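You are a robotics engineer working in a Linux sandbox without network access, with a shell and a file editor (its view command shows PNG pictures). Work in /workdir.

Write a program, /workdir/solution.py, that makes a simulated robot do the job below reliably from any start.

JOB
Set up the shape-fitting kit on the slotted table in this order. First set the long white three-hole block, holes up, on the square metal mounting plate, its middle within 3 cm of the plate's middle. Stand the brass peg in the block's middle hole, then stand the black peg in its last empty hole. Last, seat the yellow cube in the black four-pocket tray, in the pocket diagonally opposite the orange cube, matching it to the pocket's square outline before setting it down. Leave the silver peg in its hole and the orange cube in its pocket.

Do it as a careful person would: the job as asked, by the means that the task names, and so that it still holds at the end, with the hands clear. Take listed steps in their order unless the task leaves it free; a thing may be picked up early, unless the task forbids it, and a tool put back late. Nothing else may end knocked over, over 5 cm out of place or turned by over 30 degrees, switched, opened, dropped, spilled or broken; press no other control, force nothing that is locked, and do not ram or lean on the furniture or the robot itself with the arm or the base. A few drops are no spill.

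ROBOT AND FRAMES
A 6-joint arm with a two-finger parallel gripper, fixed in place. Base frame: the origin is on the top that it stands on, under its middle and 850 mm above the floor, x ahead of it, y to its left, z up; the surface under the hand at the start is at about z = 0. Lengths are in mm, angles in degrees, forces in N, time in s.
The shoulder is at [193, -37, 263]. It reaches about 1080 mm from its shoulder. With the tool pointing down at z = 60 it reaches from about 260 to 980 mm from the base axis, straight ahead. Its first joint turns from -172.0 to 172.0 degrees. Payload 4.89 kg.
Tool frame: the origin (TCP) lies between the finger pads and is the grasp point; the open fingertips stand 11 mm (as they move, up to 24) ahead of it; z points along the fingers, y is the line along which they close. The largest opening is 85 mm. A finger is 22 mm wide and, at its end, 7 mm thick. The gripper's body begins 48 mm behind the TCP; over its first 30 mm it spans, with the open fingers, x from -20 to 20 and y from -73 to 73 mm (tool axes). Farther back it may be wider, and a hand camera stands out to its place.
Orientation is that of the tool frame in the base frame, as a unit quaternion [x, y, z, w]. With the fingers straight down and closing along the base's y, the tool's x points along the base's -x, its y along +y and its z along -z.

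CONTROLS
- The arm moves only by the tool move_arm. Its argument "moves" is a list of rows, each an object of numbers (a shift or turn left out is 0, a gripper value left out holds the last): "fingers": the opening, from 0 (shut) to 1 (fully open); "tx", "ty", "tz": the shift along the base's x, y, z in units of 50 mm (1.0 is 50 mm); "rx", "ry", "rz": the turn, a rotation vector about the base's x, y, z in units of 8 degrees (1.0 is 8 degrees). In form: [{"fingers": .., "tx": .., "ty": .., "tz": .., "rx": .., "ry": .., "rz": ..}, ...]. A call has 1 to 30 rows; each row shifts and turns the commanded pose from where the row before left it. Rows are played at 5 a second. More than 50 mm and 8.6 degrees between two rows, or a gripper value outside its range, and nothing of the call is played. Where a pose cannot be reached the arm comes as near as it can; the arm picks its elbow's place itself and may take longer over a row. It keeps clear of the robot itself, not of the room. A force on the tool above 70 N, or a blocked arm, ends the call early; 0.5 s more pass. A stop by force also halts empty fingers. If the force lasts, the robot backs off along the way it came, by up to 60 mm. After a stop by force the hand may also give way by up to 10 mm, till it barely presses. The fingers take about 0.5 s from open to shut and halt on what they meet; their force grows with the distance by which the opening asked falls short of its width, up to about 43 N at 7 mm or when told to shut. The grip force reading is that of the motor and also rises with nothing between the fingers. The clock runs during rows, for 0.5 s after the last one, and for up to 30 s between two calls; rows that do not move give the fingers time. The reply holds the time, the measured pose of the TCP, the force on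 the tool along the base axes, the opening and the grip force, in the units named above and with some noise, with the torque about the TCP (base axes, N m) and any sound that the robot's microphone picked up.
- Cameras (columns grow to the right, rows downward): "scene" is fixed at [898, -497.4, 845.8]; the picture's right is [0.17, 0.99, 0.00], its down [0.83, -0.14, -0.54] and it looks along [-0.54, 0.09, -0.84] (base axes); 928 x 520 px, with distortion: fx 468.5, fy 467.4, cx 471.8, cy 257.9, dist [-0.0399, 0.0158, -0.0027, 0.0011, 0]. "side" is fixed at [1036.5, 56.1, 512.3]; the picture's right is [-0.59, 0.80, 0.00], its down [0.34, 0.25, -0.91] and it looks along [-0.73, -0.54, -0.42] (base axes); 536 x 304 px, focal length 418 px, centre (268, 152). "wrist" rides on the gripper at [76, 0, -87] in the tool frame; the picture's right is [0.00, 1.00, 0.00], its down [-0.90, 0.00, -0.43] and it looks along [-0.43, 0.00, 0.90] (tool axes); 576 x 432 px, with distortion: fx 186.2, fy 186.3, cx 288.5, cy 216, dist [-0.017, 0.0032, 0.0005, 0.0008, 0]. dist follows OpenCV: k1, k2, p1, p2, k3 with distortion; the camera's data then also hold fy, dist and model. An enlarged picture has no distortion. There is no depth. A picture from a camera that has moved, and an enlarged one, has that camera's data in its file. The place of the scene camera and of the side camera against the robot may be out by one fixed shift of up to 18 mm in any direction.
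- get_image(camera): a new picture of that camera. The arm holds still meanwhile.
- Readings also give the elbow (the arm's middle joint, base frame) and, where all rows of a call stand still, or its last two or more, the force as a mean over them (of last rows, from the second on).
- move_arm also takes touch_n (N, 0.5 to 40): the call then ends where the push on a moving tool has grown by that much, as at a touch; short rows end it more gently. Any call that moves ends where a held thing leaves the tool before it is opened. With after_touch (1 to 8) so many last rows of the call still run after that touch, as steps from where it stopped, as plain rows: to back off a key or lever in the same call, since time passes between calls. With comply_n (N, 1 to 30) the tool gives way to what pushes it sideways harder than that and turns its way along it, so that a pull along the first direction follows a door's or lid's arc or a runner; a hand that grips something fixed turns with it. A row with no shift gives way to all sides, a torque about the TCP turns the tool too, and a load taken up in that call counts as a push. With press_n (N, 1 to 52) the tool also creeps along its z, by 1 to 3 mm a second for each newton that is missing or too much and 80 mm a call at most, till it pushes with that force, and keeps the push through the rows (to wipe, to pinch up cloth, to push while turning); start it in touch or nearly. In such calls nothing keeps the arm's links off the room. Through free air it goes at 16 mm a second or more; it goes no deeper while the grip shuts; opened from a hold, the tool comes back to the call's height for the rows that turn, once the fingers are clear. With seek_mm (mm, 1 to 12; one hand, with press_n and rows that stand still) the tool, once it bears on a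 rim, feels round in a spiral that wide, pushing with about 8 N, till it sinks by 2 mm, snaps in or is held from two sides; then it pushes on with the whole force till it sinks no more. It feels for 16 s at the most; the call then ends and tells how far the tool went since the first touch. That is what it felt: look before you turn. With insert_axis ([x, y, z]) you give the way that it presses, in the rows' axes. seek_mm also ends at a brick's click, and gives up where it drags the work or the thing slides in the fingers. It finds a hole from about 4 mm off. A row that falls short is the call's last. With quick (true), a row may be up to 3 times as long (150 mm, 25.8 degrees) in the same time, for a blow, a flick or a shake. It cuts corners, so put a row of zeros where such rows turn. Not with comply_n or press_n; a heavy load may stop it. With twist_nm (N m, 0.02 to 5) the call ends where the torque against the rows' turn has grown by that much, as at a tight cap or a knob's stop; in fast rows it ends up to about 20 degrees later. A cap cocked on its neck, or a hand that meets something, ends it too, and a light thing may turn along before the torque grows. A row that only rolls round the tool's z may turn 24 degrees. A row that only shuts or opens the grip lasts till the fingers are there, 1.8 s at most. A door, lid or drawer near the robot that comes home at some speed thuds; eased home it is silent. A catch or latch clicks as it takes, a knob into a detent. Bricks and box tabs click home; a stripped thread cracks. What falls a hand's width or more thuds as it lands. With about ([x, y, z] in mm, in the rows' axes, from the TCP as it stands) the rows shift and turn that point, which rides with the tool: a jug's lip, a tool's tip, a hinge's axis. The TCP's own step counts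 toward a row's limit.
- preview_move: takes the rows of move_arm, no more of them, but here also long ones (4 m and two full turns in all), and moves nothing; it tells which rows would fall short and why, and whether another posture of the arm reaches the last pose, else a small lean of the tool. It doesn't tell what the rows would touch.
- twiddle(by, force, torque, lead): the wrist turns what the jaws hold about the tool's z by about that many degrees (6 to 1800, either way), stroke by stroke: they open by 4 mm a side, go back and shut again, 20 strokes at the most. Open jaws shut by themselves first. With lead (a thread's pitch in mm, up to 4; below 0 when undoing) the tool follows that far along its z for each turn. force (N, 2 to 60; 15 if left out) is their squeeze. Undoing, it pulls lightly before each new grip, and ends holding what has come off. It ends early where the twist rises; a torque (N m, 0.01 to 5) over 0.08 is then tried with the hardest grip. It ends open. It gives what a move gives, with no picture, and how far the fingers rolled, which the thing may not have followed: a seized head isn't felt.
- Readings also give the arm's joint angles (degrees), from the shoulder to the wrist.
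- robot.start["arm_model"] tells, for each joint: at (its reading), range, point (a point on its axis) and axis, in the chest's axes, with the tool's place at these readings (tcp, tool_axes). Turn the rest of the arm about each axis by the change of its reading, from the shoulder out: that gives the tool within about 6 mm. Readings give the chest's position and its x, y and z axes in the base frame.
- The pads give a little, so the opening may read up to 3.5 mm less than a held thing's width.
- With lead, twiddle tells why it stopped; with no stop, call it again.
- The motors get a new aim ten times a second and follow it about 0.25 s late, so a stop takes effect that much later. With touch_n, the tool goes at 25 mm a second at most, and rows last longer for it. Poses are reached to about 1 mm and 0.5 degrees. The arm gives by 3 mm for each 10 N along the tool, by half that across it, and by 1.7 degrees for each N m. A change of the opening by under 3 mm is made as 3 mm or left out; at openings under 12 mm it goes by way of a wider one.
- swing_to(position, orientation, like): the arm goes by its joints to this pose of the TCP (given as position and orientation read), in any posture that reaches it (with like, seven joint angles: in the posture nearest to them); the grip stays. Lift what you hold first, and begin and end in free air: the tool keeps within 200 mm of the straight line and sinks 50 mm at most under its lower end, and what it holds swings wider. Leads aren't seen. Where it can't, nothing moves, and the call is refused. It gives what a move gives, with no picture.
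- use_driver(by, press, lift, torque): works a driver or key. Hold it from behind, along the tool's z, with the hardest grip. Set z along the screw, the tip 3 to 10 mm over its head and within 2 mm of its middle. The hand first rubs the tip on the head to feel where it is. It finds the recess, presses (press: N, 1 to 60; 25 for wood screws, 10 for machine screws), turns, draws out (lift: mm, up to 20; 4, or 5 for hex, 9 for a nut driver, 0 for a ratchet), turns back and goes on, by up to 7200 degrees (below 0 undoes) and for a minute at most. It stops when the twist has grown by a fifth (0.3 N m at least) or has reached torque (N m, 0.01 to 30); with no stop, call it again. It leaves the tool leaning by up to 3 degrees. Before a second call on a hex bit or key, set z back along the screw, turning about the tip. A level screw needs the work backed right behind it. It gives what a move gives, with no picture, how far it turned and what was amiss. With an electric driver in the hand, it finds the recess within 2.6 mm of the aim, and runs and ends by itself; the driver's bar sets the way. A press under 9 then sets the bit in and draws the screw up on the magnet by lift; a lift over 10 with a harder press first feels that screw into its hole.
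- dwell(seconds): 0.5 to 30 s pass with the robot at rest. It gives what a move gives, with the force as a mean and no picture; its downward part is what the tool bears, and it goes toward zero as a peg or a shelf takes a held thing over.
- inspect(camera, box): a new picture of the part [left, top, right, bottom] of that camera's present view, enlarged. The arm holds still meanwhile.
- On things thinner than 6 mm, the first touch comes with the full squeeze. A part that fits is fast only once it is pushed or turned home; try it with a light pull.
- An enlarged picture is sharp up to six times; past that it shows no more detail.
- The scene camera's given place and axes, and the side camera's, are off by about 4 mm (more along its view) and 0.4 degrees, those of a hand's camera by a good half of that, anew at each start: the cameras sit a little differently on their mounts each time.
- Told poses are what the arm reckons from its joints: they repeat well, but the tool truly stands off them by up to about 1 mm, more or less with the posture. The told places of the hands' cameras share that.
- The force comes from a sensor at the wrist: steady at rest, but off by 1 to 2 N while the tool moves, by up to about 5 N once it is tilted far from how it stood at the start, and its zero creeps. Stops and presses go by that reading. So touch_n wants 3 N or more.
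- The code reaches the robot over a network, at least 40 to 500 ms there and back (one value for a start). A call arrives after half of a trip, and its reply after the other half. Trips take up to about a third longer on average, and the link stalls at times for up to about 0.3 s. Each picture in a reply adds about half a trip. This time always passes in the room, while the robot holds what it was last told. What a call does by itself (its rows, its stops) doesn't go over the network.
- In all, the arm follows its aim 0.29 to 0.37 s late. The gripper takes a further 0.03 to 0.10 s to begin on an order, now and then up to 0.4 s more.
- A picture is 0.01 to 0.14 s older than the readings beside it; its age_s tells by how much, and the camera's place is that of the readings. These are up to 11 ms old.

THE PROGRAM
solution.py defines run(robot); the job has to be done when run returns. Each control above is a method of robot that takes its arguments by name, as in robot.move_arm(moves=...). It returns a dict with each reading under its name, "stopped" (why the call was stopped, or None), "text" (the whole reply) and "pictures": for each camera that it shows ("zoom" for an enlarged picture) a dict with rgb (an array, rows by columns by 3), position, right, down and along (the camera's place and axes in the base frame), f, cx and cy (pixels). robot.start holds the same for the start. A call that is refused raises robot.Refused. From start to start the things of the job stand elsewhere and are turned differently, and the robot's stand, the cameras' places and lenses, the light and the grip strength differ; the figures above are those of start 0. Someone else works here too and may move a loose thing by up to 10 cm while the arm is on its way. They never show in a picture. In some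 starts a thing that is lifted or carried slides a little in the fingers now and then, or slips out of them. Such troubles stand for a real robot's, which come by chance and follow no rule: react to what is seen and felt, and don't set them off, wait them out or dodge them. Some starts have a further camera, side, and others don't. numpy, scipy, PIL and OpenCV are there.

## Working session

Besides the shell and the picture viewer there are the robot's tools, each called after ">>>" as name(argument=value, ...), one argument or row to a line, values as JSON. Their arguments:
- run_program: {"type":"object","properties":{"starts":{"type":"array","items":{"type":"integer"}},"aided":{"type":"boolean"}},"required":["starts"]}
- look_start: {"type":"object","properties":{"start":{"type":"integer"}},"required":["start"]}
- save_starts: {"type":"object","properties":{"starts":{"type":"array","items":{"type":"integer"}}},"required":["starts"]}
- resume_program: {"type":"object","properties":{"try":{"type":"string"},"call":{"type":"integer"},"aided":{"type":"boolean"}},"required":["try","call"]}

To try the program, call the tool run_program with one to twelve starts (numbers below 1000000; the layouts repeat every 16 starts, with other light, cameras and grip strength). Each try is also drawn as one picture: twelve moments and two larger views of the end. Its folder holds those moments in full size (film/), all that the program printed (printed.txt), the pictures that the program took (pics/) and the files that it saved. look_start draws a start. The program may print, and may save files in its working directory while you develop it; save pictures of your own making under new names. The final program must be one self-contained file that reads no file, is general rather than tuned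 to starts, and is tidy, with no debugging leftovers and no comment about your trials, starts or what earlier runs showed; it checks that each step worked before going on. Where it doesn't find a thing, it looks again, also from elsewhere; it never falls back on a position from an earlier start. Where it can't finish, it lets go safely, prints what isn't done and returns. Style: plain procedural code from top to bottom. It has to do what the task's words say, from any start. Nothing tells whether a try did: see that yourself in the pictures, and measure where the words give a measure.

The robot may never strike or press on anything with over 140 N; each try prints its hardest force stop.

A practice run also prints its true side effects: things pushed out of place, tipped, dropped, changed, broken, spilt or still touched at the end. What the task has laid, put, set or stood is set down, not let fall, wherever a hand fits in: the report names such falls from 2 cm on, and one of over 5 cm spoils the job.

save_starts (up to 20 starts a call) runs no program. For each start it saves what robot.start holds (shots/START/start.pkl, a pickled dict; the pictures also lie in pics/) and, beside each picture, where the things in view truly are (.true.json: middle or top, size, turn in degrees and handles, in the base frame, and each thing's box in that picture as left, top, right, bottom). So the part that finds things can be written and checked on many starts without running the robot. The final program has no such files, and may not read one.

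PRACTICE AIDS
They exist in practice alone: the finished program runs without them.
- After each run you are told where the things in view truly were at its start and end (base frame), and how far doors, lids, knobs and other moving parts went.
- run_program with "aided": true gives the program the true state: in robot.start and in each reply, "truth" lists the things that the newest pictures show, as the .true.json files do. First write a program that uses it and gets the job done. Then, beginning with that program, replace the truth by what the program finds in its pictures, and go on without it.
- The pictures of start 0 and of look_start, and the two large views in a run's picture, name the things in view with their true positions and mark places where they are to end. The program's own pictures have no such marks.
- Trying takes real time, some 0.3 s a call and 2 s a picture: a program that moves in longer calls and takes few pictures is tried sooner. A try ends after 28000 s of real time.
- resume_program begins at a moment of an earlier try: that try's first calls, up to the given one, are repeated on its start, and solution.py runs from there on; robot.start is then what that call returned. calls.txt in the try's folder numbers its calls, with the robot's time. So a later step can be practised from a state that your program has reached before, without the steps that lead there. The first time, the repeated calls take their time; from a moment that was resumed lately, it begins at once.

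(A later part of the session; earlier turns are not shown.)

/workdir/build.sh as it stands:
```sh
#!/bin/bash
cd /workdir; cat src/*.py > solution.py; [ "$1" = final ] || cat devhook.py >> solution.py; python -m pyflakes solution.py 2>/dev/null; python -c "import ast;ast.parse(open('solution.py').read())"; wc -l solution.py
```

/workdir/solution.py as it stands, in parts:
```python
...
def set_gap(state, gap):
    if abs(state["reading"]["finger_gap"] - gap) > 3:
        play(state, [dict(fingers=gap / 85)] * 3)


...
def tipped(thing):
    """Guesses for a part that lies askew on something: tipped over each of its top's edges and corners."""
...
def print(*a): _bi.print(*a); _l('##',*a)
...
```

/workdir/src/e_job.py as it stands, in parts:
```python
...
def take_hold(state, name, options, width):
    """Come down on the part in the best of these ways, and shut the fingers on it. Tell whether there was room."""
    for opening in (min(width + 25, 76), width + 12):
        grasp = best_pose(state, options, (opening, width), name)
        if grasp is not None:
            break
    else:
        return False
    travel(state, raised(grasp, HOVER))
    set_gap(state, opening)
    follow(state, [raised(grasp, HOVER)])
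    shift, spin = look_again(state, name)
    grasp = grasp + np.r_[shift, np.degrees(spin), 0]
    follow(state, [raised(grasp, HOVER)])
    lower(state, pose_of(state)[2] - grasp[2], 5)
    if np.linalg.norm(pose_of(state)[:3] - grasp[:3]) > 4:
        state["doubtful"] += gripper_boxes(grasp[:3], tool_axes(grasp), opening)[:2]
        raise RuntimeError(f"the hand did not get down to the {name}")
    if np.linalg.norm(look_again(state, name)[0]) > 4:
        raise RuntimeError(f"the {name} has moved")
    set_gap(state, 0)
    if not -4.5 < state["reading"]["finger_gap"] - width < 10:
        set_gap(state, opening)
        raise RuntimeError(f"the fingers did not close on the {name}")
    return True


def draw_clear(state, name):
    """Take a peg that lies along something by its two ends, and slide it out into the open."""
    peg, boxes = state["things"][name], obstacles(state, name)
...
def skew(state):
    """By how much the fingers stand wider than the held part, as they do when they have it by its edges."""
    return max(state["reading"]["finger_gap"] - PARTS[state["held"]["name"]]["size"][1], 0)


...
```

>>> run_program(
  starts=[4002,4004,4006,4007,4009,4013],
  aided=true,
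)

```text
start 4002: the program ran to its end; ended at 620 s after 311 calls; force stops 0; side effects: none; picture: runs/013_start4002/film.png
truly, at the start (base frame, mm): peg block middle [309.0, -425.0, 15.0], turned 0.0 degrees; mounting plate top [248.0, -215.0, 15.0], turned 0.0 degrees; brass peg middle [600.0, -325.0, 30.0], turned 0.0 degrees; peg block's middle hole top [309.0, -425.0, 5.0], turned 0.0 degrees; plastic peg middle [448.0, -649.0, 30.0], turned -3.0 degrees; peg block's right hole top [354.0, -425.0, 5.0], turned 0.0 degrees; yellow cube middle [101.0, -863.0, 25.0], turned -156.0 degrees; pallet's back right pocket top [279.0, -516.0, 4.0], turned 0.0 degrees; aluminium peg middle [264.0, -425.0, 35.0], turned 0.0 degrees; orange cube middle [220.0, -575.0, 29.0], turned 0.0 degrees; cube pallet middle [250.0, -545.0, 9.0], turned 0.0 degrees; red cube middle [-24.0, -202.0, 25.0], turned -22.0 degrees; blue cube middle [-49.0, -575.0, 25.0], turned 3.0 degrees; feeder power switch middle [608.0, -571.0, 115.0], turned to -12.0 degrees (shut -12.0, open 12.0)
truly, at the end (base frame, mm): peg block middle [249.0, -214.0, 30.0], turned 38.0 degrees; mounting plate top [248.0, -215.0, 15.0], turned 0.0 degrees; brass peg middle [249.0, -214.0, 50.0], turned -97.0 degrees; peg block's middle hole top [249.0, -214.0, 20.0], turned 38.0 degrees; plastic peg middle [285.0, -185.0, 50.0], turned -131.0 degrees; peg block's right hole top [285.0, -186.0, 20.0], turned 38.0 degrees; yellow cube middle [280.0, -516.0, 29.0], turned 90.0 degrees; pallet's back right pocket top [280.0, -516.0, 4.0], turned 0.0 degrees; aluminium peg middle [213.0, -242.0, 50.0], turned 48.0 degrees; red cube middle [-24.0, -202.0, 25.0], turned -22.0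 degrees
truly, parts that move: feeder power switch turns from -12 (shut) to 12 (open) degrees: -12 at the start, -12 to -12 on the way, -12 at the end; hopper lid turns from 0 (shut) to 110 (open) degrees: -0 at the start, -0 to -0 on the way, -0 at the end; emergency stop button slides from 0 (shut) to 5 (open) mm: 0 at the start, 0 to 0 on the way, 0 at the end; pendant power button slides from 0 (shut) to 2 (open) mm: -0 at the start, -0 to -0 on the way, -0 at the end
Trouble: the block slipped out of the fingers.
Trouble: the block slipped out of the fingers.
Trouble: the block slipped out of the fingers.
The block is in place.
The brass peg is in place.
Trouble: the black peg slipped out of the fingers.
The black peg is in place.
Trouble: the yellow cube slipped out of the fingers.
The yellow cube is in place.
The kit is set up.

start 4004: the program ran to its end; ended at 702 s after 358 calls; force stops 0; side effects: peg block tipped; aluminium peg tipped; aluminium peg was pushed out of place; picture: runs/013_start4004/film.png
truly, at the start (base frame, mm): peg block middle [541.0, -150.0, 15.0], turned 0.0 degrees; mounting plate top [348.0, -215.0, 15.0], turned 0.0 degrees; brass peg middle [700.0, -325.0, 30.0], turned 0.0 degrees; peg block's middle hole top [541.0, -150.0, 5.0], turned 0.0 degrees; plastic peg middle [758.0, -439.0, 30.0], turned -18.0 degrees; peg block's right hole top [586.0, -150.0, 5.0], turned 0.0 degrees; yellow cube middle [77.0, -714.0, 25.0], turned 23.0 degrees; pallet's back right pocket top [379.0, -516.0, 4.0], turned 0.0 degrees; aluminium peg middle [496.0, -150.0, 35.0], turned 0.0 degrees; cube pallet middle [350.0, -545.0, 9.0], turned 0.0 degrees; orange cube middle [320.0, -575.0, 29.0], turned 0.0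 degrees; feeder power switch middle [708.0, -571.0, 115.0], turned to -12.0 degrees (shut -12.0, open 12.0); red cube middle [76.0, -202.0, 25.0], turned -22.0 degrees
truly, at the end (base frame, mm): peg block middle [351.0, -69.0, 30.0], turned 1.0 degrees; mounting plate top [348.0, -215.0, 15.0], turned 0.0 degrees; brass peg middle [700.0, -325.0, 30.0], turned 0.0 degrees; peg block's middle hole top [351.0, -79.0, 30.0], turned 1.0 degrees; plastic peg middle [758.0, -439.0, 30.0], turned -18.0 degrees; peg block's right hole top [396.0, -78.0, 30.0], turned 1.0 degrees; yellow cube middle [77.0, -714.0, 25.0], turned 23.0 degrees; pallet's back right pocket top [379.0, -516.0, 4.0], turned 0.0 degrees; pendant power button middle [73.0, -950.0, 44.0], slid to -0.0 (shut 0.0, open 2.0); emergency stop button middle [25.0, -953.0, 60.0], slid to 0.0 (shut 0.0, open 5.0); teach pendant middle [46.0, -1038.0, 14.0], turned 0.0 degrees; drilled aluminium bar middle [346.0, -829.0, 6.0], turned 0.0 degrees
truly, parts that move: feeder power switch turns from -12 (shut) to 12 (open) degrees: -12 at the start, -12 to -12 on the way, -12 at the end; hopper lid turns from 0 (shut) to 110 (open) degrees: -0 at the start, -0 to -0 on the way, -0 at the end; emergency stop button slides from 0 (shut) to 5 (open) mm: 0 at the start, 0 to 0 on the way, 0 at the end; pendant power button slides from 0 (shut) to 2 (open) mm: -0 at the start, -0 to -0 on the way, -0 at the end
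Trouble: the block slipped out of the fingers.
Trouble: the block was not found.
Trouble: the block was not found.
Trouble: the block was not found.
Not done: block, brass peg, black peg, yellow cube.

start 4006: the program ran to its end; ended at 700 s after 357 calls; force stops 0; side effects: aluminium peg tipped; aluminium peg was pushed out of place; peg block was dropped, not set down; picture: runs/013_start4006/film.png
truly, at the start (base frame, mm): peg block middle [552.0, -229.0, 15.0], turned 0.0 degrees; mounting plate top [248.0, -215.0, 15.0], turned 0.0 degrees; brass peg middle [600.0, -325.0, 30.0], turned 0.0 degrees; peg block's middle hole top [552.0, -229.0, 5.0], turned 0.0 degrees; plastic peg middle [399.0, -454.0, 30.0], turned 62.0 degrees; peg block's right hole top [597.0, -229.0, 5.0], turned 0.0 degrees; yellow cube middle [199.0, -684.0, 25.0], turned -101.0 degrees; pallet's back right pocket top [279.0, -516.0, 4.0], turned 0.0 degrees; aluminium peg middle [507.0, -229.0, 35.0], turned 0.0 degrees
truly, at the end (base frame, mm): peg block middle [42.0, -366.0, 15.0], turned -39.0 degrees; mounting plate top [248.0, -215.0, 15.0], turned 0.0 degrees; brass peg middle [600.0, -325.0, 30.0], turned 0.0 degrees; peg block's middle hole top [42.0, -366.0, 5.0], turned -39.0 degrees; plastic peg middle [399.0, -454.0, 30.0], turned 62.0 degrees; peg block's right hole top [77.0, -394.0, 5.0], turned -39.0 degrees; yellow cube middle [199.0, -684.0, 25.0], turned -101.0 degrees; pallet's back right pocket top [279.0, -516.0, 4.0], turned 0.0 degrees; emergency stop button middle [-75.0, -953.0, 60.0], slid to 0.0 (shut 0.0, open 5.0); pendant power button middle [-27.0, -950.0, 44.0], slid to -0.0 (shut 0.0, open 2.0); teach pendant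 middle [-54.0, -1038.0, 14.0], turned 0.0 degrees; blue cube middle [-49.0, -575.0, 25.0], turned 3.0 degrees; drilled aluminium bar middle [246.0, -829.0, 6.0], turned 0.0 degrees
truly, parts that move: feeder power switch turns from -12 (shut) to 12 (open) degrees: -12 at the start, -12 to -12 on the way, -12 at the end; hopper lid turns from 0 (shut) to 110 (open) degrees: -0 at the start, -0 to -0 on the way, -0 at the end; pendant power button slides from 0 (shut) to 2 (open) mm: -0 at the start, -0 to -0 on the way, -0 at the end; emergency stop button slides from 0 (shut) to 5 (open) mm: 0 at the start, 0 to 0 on the way, 0 at the end
Trouble: the block slipped out of the fingers.
Trouble: the block was not found.
Trouble: the block was not found.
Trouble: the block was not found.
Not done: block, brass peg, black peg, yellow cube.

start 4007: the program ran to its end; ended at 576 s after 282 calls; force stops 1, the hardest at 70 N; side effects: none; picture: runs/013_start4007/film.png
truly, at the start (base frame, mm): peg block middle [378.0, -403.0, 15.0], turned 90.0 degrees; mounting plate top [215.0, -551.0, 15.0], turned 90.0 degrees; brass peg middle [325.0, -200.0, 30.0], turned 90.0 degrees; peg block's middle hole top [378.0, -403.0, 5.0], turned 90.0 degrees; plastic peg middle [450.0, -116.0, 30.0], turned -156.0 degrees; peg block's right hole top [378.0, -358.0, 5.0], turned 90.0 degrees; yellow cube middle [761.0, -715.0, 25.0], turned 124.0 degrees; pallet's back right pocket top [516.0, -520.0, 4.0], turned 90.0 degrees; aluminium peg middle [378.0, -448.0, 35.0], turned 90.0 degrees
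truly, at the end (base frame, mm): peg block middle [215.0, -553.0, 30.0], turned 90.0 degrees; mounting plate top [215.0, -551.0, 15.0], turned 90.0 degrees; brass peg middle [215.0, -554.0, 50.0], turned 61.0 degrees; peg block's middle hole top [215.0, -553.0, 20.0], turned 90.0 degrees; plastic peg middle [215.0, -509.0, 50.0], turned 145.0 degrees; peg block's right hole top [215.0, -508.0, 20.0], turned 90.0 degrees; yellow cube middle [516.0, -521.0, 29.0], turned 0.0 degrees; pallet's back right pocket top [516.0, -520.0, 4.0], turned 90.0 degrees; aluminium peg middle [216.0, -597.0, 50.0], turned 86.0 degrees; red cube middle [202.0, -824.0, 25.0], turned 68.0 degrees; cube pallet middle [545.0, -550.0, 9.0], turned 90.0 degrees; orange cube middle [575.0, -579.0, 29.0], turned 90.0 degrees
truly, parts that move: feeder power switch turns from -12 (shut) to 12 (open) degrees: -12 at the start, -12 to -12 on the way, -12 at the end; hopper lid turns from 0 (shut) to 110 (open) degrees: -0 at the start, -0 to -0 on the way, -0 at the end; emergency stop button slides from 0 (shut) to 5 (open) mm: 0 at the start, 0 to 0 on the way, 0 at the end
Trouble: the block slipped out of the fingers.
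Trouble: stopped in row 2: the force on the tool passed its limit at 70 N (the readings are from after the stop); the commanded pose is now the measured one.
Trouble: stopped in row 3: the held thing left the tool; the commanded pose is now the measured one.
The block is in place.
The brass peg is in place.
The black peg is in place.
Trouble: the yellow cube slipped out of the fingers.
The yellow cube is in place.
The kit is set up.

start 4009: the program ran to its end; ended at 640 s after 303 calls; force stops 0; side effects: none; picture: runs/013_start4009/film.png
truly, at the start (base frame, mm): peg block middle [463.0, -171.0, 15.0], turned 0.0 degrees; mounting plate top [248.0, -215.0, 15.0], turned 0.0 degrees; brass peg middle [600.0, -325.0, 30.0], turned 0.0 degrees; peg block's middle hole top [463.0, -171.0, 5.0], turned 0.0 degrees; plastic peg middle [653.0, -459.0, 30.0], turned 74.0 degrees; peg block's right hole top [508.0, -171.0, 5.0], turned 0.0 degrees; yellow cube middle [68.0, -861.0, 25.0], turned -138.0 degrees; pallet's back right pocket top [279.0, -516.0, 4.0], turned 0.0 degrees; aluminium peg middle [418.0, -171.0, 35.0], turned 0.0 degrees
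truly, at the end (base frame, mm): peg block middle [248.0, -215.0, 30.0], turned -1.0 degrees; mounting plate top [248.0, -215.0, 15.0], turned 0.0 degrees; brass peg middle [249.0, -215.0, 50.0], turned -135.0 degrees; peg block's middle hole top [248.0, -215.0, 20.0], turned -1.0 degrees; plastic peg middle [294.0, -215.0, 50.0], turned -46.0 degrees; peg block's right hole top [293.0, -215.0, 20.0], turned -1.0 degrees; yellow cube middle [279.0, -516.0, 29.0], turned -89.0 degrees; pallet's back right pocket top [280.0, -516.0, 4.0], turned 0.0 degrees; aluminium peg middle [204.0, -214.0, 50.0], turned -10.0 degrees; red cube middle [-24.0, -202.0, 25.0], turned -22.0 degrees
truly, parts that move: feeder power switch turns from -12 (shut) to 12 (open) degrees: -12 at the start, -12 to -12 on the way, -12 at the end; hopper lid turns from 0 (shut) to 110 (open) degrees: -0 at the start, -0 to -0 on the way, -0 at the end; emergency stop button slides from 0 (shut) to 5 (open) mm: 0 at the start, 0 to 0 on the way, 0 at the end; pendant power button slides from 0 (shut) to 2 (open) mm: -0 at the start, -0 to -0 on the way, -0 at the end
Trouble: the block slipped out of the fingers.
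Trouble: the fingers did not close on the block.
The block is in place.
The brass peg is in place.
The black peg is in place.
Trouble: the yellow cube slipped out of the fingers.
The yellow cube was put down, to be taken afresh.
The yellow cube is in place.
The kit is set up.

start 4013: the program ran to its end; ended at 485 s after 251 calls; force stops 0; side effects: none; picture: runs/013_start4013/film.png
truly, at the start (base frame, mm): peg block middle [433.0, -145.0, 15.0], turned 90.0 degrees; mounting plate top [215.0, -501.0, 15.0], turned 90.0 degrees; brass peg middle [325.0, -150.0, 30.0], turned 90.0 degrees; peg block's middle hole top [433.0, -145.0, 5.0], turned 90.0 degrees; plastic peg middle [497.0, -175.0, 30.0], turned -127.0 degrees; peg block's right hole top [433.0, -100.0, 5.0], turned 90.0 degrees; yellow cube middle [710.0, -569.0, 25.0], turned -135.0 degrees; pallet's back right pocket top [516.0, -470.0, 4.0], turned 90.0 degrees; feeder power switch middle [571.0, -141.0, 115.0], turned to -12.0 degrees (shut -12.0, open 12.0); hopper lid middle [653.0, -121.0, 148.0], turned to -0.0 degrees (shut 0.0, open 110.0); socket screw middle [610.0, -126.0, 104.0], turned 173.0 degrees; socket screw middle [654.0, -151.0, 104.0], turned 95.0 degrees; socket screw middle [645.0, -97.0, 104.0], turned 125.0 degrees; screw feeder middle [670.0, -121.0, 75.0], turned 90.0 degrees; aluminium peg middle [433.0, -190.0, 35.0], turned 90.0 degrees; feeder cord middle [555.0, -20.0, 14.0]
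truly, at the end (base frame, mm): peg block middle [215.0, -502.0, 30.0], turned 91.0 degrees; mounting plate top [215.0, -501.0, 15.0], turned 90.0 degrees; brass peg middle [216.0, -503.0, 50.0], turned 61.0 degrees; peg block's middle hole top [215.0, -502.0, 20.0], turned 91.0 degrees; plastic peg middle [215.0, -458.0, 50.0], turned -171.0 degrees; peg block's right hole top [215.0, -457.0, 20.0], turned 91.0 degrees; yellow cube middle [516.0, -472.0, 29.0], turned 91.0 degrees; pallet's back right pocket top [516.0, -471.0, 4.0], turned 90.0 degrees; aluminium peg middle [216.0, -548.0, 50.0], turned 82.0 degrees; cube pallet middle [545.0, -500.0, 9.0], turned 90.0 degrees; red cube middle [202.0, -774.0, 25.0], turned 68.0 degrees; orange cube middle [575.0, -530.0, 29.0], turned 90.0 degrees
truly, parts that move: feeder power switch turns from -12 (shut) to 12 (open) degrees: -12 at the start, -12 to -12 on the way, -12 at the end; hopper lid turns from 0 (shut) to 110 (open) degrees: -0 at the start, -0 to -0 on the way, -0 at the end; pendant power button slides from 0 (shut) to 2 (open) mm: -0 at the start, -0 to -0 on the way, -0 at the end; emergency stop button slides from 0 (shut) to 5 (open) mm: 0 at the start, 0 to 0 on the way, 0 at the end
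Trouble: the block slipped out of the fingers.
The block is in place.
The brass peg is in place.
The black peg is in place.
Trouble: the yellow cube slipped out of the fingers.
The yellow cube is in place.
The kit is set up.
```

```bash
cd /workdir && for s in 4007 4009; do echo == $s; grep -A32 -m1 "@@ drop" runs/013_start$s/log.txt | cut -c1-170; done; grep -m1 -B3 "@@ drop" runs/013_start400[46]/log.txt | cut -c1-150
```

```text
== 4007
  169 @@ drop at [ 324.6 -559.3   72.   -89.7   -0. ]
  177 ## Trouble: the block slipped out of the fingers.
  185 confirm #32 False block [ 330.4 -550.9   15. ] y90 up1.00 s0.14 ERR [-6.6 -0.9 -8. ] tilt16 bl0.16 si0.20 si0.31
  199   search 0.0 False block [ 340.3 -552.6   15. ] y91 up1.00 s0.37 ERR [ 3.3 -2.6 -8. ] tilt16 ['0.82', '0.34', '0.30']
  199   search 14.9999999999906 False block [ 337.4 -552.6   30. ] y86 up1.00 s0.19 ERR [ 0.4 -2.6  7. ] tilt16 ['0.43', '0.28', '0.25']
  199   search 17.999999999996113 False block [ 602.8 -481.9   33. ] y91 up1.00 s0.13 ERR [265.8  68.1  10. ] tilt16 ['0.24', '0.21', '0.19']
  199   search 3.9999999999961133 False block [ 619.1 -487.6   19. ] y92 up1.00 s0.11 ERR [282.1  62.4  -4. ] tilt16 ['0.23', '0.21', '0.19']
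  213 confirm #38 True block [ 337.3 -551.5   22.8] y91 up0.96 s0.98 ERR [ 0.3 -1.5 -0.2] tilt16 bl0.91 si0.78 si0.46
  213  pose [ 337.4 -557.5   44.5  -88.6    0. ] 10.8
  221  again #39 block [ 337.2 -551.    22.8] y91 up0.96 s0.98 ERR [ 0.2 -1.  -0.2] tilt16
  228  lower False [ 337.1 -557.2   44.4  -88.3    0.2] [-0.2, -0.7, 0.2]
  228  again #40 block [ 337.3 -550.9   22.8] y91 up0.96 s0.91 ERR [ 0.3 -0.9 -0.2] tilt16
  229    stop [337.1, -559.8, 53.4] [-1.0, -0.7, 4.5] stopped in row 2: the force on the tool passed its limit at 70 N (the 
  229 ## Trouble: stopped in row 2: the force on the tool passed its limit at 70 N (the readings are from after the stop); the commanded pose is now the measured one.
  231    stop [337.1, -558.7, 127.0] [0.6, -0.5, -1.3] stopped in row 3: the held thing left the tool; the commanded pose is 
  231 ## Trouble: stopped in row 3: the held thing left the tool; the commanded pose is now the measured one.
  239 confirm #42 False block [ 343.2 -543.3   13.9] y-89 up1.00 s0.24 ERR [-18.8  11.7  -1.1] tilt0 bl0.16 si0.41 si0.20
  253   search 0.0 False block [ 363.  -556.7   15. ] y90 up1.00 s0.87 ERR [ 1.  -1.7 -0. ] tilt0 ['1.35', '0.47', '0.47']
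  253   search 14.9999999999906 False block [ 127.3 -436.5   30. ] y90 up1.00 s0.10 ERR [-234.7  118.5   15. ] tilt0 ['0.21', '0.16', '0.16']
  253   search 17.999999999996113 False block [ 618.9 -487.4   33. ] y82 up1.00 s0.12 ERR [256.9  67.6  18. ] tilt0 ['0.24', '0.20', '0.20']
  253   search 3.9999999999961133 False block [ 620.2 -525.2   19. ] y89 up1.00 s0.10 ERR [258.2  29.8   4. ] tilt0 ['0.23', '0.21', '0.17']
  268 confirm #48 True block [ 362.8 -556.1   15. ] y90 up1.00 s0.91 ERR [ 0.8 -1.1 -0. ] tilt0 bl0.83 si0.78 si0.34
  268  pose [ 362.8 -556.1   36.7  -90.     0. ] 10.5
  277  again #49 block [ 362.5 -555.7   15. ] y90 up1.00 s0.97 ERR [ 0.5 -0.7 -0. ] tilt0
  283  lower False [ 362.6 -555.8   36.3  -90.3    0.4] [0.2, -0.8, 0.1]
  283  again #50 block [ 362.8 -555.3   15. ] y90 up1.00 s0.92 ERR [ 0.8 -0.3 -0. ] tilt0
  287  grip #51 [ 0.9 -0.1 21.9] tilt 0.3 block [ 362.6 -555.3   54.3] y90 up1.00 s0.84 ERR [-0.4 -0.3  0.3] tilt0 F 38.4
  287  pose [ 215.5 -553.4   51.6  -90.     0.6] 17.8
  287  route z82
  292  grip #52 [ 0.8  0.4 21.6] tilt 0.3 block [ 216.7 -552.9   60.3] y91 up1.00 s0.84 ERR [0.7 0.1 0.3] tilt0 F 38.9
  292  line [ -1.1  -0.  -30.3  -0.2  -0.1] block [ 216.7 -552.9   60.3] y91 up1.00 s0.84 ERR [0.7 0.1 0.3] tilt0
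  296  grip #53 [ 0.7  0.1 21.4] tilt 0.3 block [ 215.5 -553.1   44.2] y90 up1.00 s0.86 ERR [ 0.5 -0.1  0.2] tilt1 F 38.6
  296  line [ -0.1   0.4 -14.2   0.3   0.4] block [ 215.5 -553.1   44.2] y90 up1.00 s0.86 ERR [ 0.5 -0.1  0.2] tilt1
== 4009
  170 @@ drop at [ 250.4 -312.    68.     0.1   -0.6]
  178 ## Trouble: the block slipped out of the fingers.
  188 confirm #32 False block [ 247.5 -323.4   27.3] y-176 up0.92 s0.28 ERR [ 0.5 -1.4  1.3] tilt20 bl0.18 si0.22 si0.15
  202   search 0.0 False block [ 248.7 -326.    15. ] y4 up1.00 s0.30 ERR [  1.7  -4.  -11. ] tilt20 ['0.68', '0.35', '0.30']
  202   search 15.000000000004688 False block [ 247.7 -329.5   30. ] y4 up1.00 s0.40 ERR [ 0.7 -7.5  4. ] tilt20 ['0.83', '0.33', '0.31']
  202   search 17.999999999998643 False block [ 177.4 -497.1   33. ] y-2 up1.00 s0.20 ERR [ -69.6 -175.1    7. ] tilt20 ['0.29', '0.27', '0.17']
  202   search 3.999999999998643 False block [ 319.1 -564.    19. ] y1 up1.00 s0.14 ERR [  72.1 -242.    -7. ] tilt20 ['0.24', '0.16', '0.15']
  215 confirm #38 True block [ 248.1 -322.9   26.6] y4 up0.94 s0.91 ERR [ 1.1 -0.9  0.6] tilt20 bl0.42 si0.85 si0.20
  215  pose [ 242.1 -323.3   48.2    4.2    0. ] 11.4
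  226  again #39 block [ 247.7 -322.9   26.6] y4 up0.94 s0.91 ERR [ 0.7 -0.9  0.6] tilt20
  232  lower False [ 242.  -323.4   48.     3.7   -0.1] [0.2, 0.1, 0.7]
  232  again #40 block [ 247.8 -322.6   26.6] y4 up0.94 s0.93 ERR [ 0.8 -0.6  0.6] tilt20
  236    SHORT [ 242.  -323.4   48. ] [242.4, -325.0, 57.0] clock: 235.5 position: [242.4, -325.0, 57.0] orientation: [-0.034, 0.999, -0.012, -0.002] ft_force: [3.1, 2.9,
  239 ## Trouble: the fingers did not close on the block.
  243    SHORT [ 203.6 -384.4  200. ] [202.8, -383.3, 189.1] clock: 243.2 position: [202.8, -383.3, 189.1] orientation: [0.498, 0.867, 0.011, 0.008] ft_force: [0.7, 0.0, 
  248 confirm #42 False block [ 248.2 -328.4   18.8] y1 up1.00 s0.09 ERR [ 0.2 19.6  3.8] tilt0 bl0.08 si0.17 si0.32
  262   search 0.0 False block [ 248.5 -349.5   15. ] y-0 up1.00 s0.83 ERR [ 0.5 -1.5  0. ] tilt0 ['1.36', '0.56', '0.47']
  262   search 15.000000000004688 False block [ 162.6 -332.8   30. ] y160 up1.00 s0.15 ERR [-85.4  15.2  15. ] tilt0 ['0.24', '0.24', '0.24']
  262   search 17.999999999998643 False block [ 316.3 -556.7   33. ] y1 up1.00 s0.16 ERR [  68.3 -208.7   18. ] tilt0 ['0.26', '0.19', '0.18']
  262   search 3.999999999998643 False block [ 319.3 -564.1   19. ] y1 up1.00 s0.11 ERR [  71.3 -216.1    4. ] tilt0 ['0.21', '0.16', '0.16']
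  278 confirm #48 True block [ 248.8 -349.6   15. ] y-0 up1.00 s0.95 ERR [ 0.8 -1.6 -0. ] tilt0 bl0.88 si0.78 si0.09
  278  pose [ 242.8 -349.6   36.7   -0.1    0. ] 3.6
  288  again #49 block [ 248.4 -349.4   15. ] y-0 up1.00 s0.98 ERR [ 0.4 -1.4 -0. ] tilt0
  294  lower False [ 242.5 -349.3   36.8   -0.1   -0. ] [0.2, 0.4, 0.4]
  294  again #50 block [ 248.8 -349.4   15. ] y-0 up1.00 s1.00 ERR [ 0.8 -1.4 -0. ] tilt0
  299  grip #51 [-5.7 -0.4 21.3] tilt -0.2 block [ 248.2 -349.7   55.4] y-0 up1.00 s0.79 ERR [ 0.2 -0.7  0.4] tilt0 F 34.6
  299  pose [ 243.3 -215.2   51.3   -0.2   -0.2] 17.6
  299  route z84
  304  grip #52 [-5.9 -0.7 21.3] tilt -0.2 block [ 249.1 -216.3   62.7] y-0 up1.00 s0.82 ERR [ 0.1 -1.3  0.7] tilt0 F 35.2
  304  line [ -0.3   0.7 -32.7  -0.1   0.2] block [ 249.1 -216.3   62.7] y-0 up1.00 s0.82 ERR [ 0.1 -1.3  0.7] tilt0
  308  grip #53 [-5.9 -0.6 21.2] tilt -0.2 block [ 248.1 -215.6   45.1] y-1 up1.00 s0.81 ERR [ 0.1 -0.6  0.1] tilt0 F 34.9
  308  line [  0.9   0.  -15.1   0.4  -0.3] block [ 248.1 -215.6   45.1] y-1 up1.00 s0.81 ERR [ 0.1 -0.6  0.1] tilt0
  311    stop [242.3, -214.7, 51.5] [0.3, 0.4, -3.6] stopped in row 8: the force on the tool changed by as much as was aske
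runs/013_start4004/log.txt-  143  again #29 block [ 540.7 -150.2   15. ] y0 up1.00 s0.99 ERR [-0.3 -0.2 -0. ] tilt0
runs/013_start4004/log.txt-  147  grip #30 [-0.1 -0.9  8.7] tilt -0.0 block [ 540.6 -151.    54.9] y-0 up1.00 s0.71 ERR [-0.4 -0.  -0.1] tilt0 F 25.5
runs/013_start4004/log.txt-  147  route z69
runs/013_start4004/log.txt:  152 @@ drop at [ 349.5 -107.2   68.5   -0.3   -0. ]
--
runs/013_start4006/log.txt-  151  grip #30 [-6.  -0.4  8. ] tilt 2.2 block [ 552.  -230.3   55. ] y0 up1.00 s0.73 ERR [ 0.  -1.3  0. ] tilt1 F 25.0
runs/013_start4006/log.txt-  151  route z138
runs/013_start4006/log.txt-  162    SHORT [ 140.5 -213.9  138. ] [154.8, -224.7, 138.1] clock: 161.5 position: [154.8, -224.7, 138.1] orientation: [-0
runs/013_start4006/log.txt:  162 @@ drop at [ 154.8 -224.7  138.1    1.     2.1]
```

```bash
cd /workdir && python - <<'E'
def edit(p,*pairs):
    s=open(p).read()
    for a,b in pairs:
        assert s.count(a)==1,(a,s.count(a)); s=s.replace(a,b)
    open(p,'w').write(s)
edit('src/e_job.py',('''    set_gap(state, 0)
    if not -4.5 < state["reading"]["finger_gap"] - width < 10:
        set_gap(state, opening)
        raise RuntimeError(f"the fingers did not close on the {name}")
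    return True
''','''    try:
        set_gap(state, 0)
        if not -4.5 < state["reading"]["finger_gap"] - width < 10:
            raise RuntimeError(f"the fingers did not close on the {name}")
    except RuntimeError:
        set_gap(state, opening)
        raise
    return True
'''))
E
./build.sh final; awk 'length>120' solution.py; python - <<'E'
import ast,re
s=open('/workdir/solution.py').read(); t=ast.parse(s)
names=[n.name for n in t.body if isinstance(n,ast.FunctionDef)]+[x.id for n in t.body if isinstance(n,ast.Assign) for tg in n.targets for x in ast.walk(tg) if isinstance(x,ast.Name)]
print([n for n in names if len(re.findall(r'\b'+n+r'\b',s))<2])
E
```

```text
1146 solution.py
['run']
```

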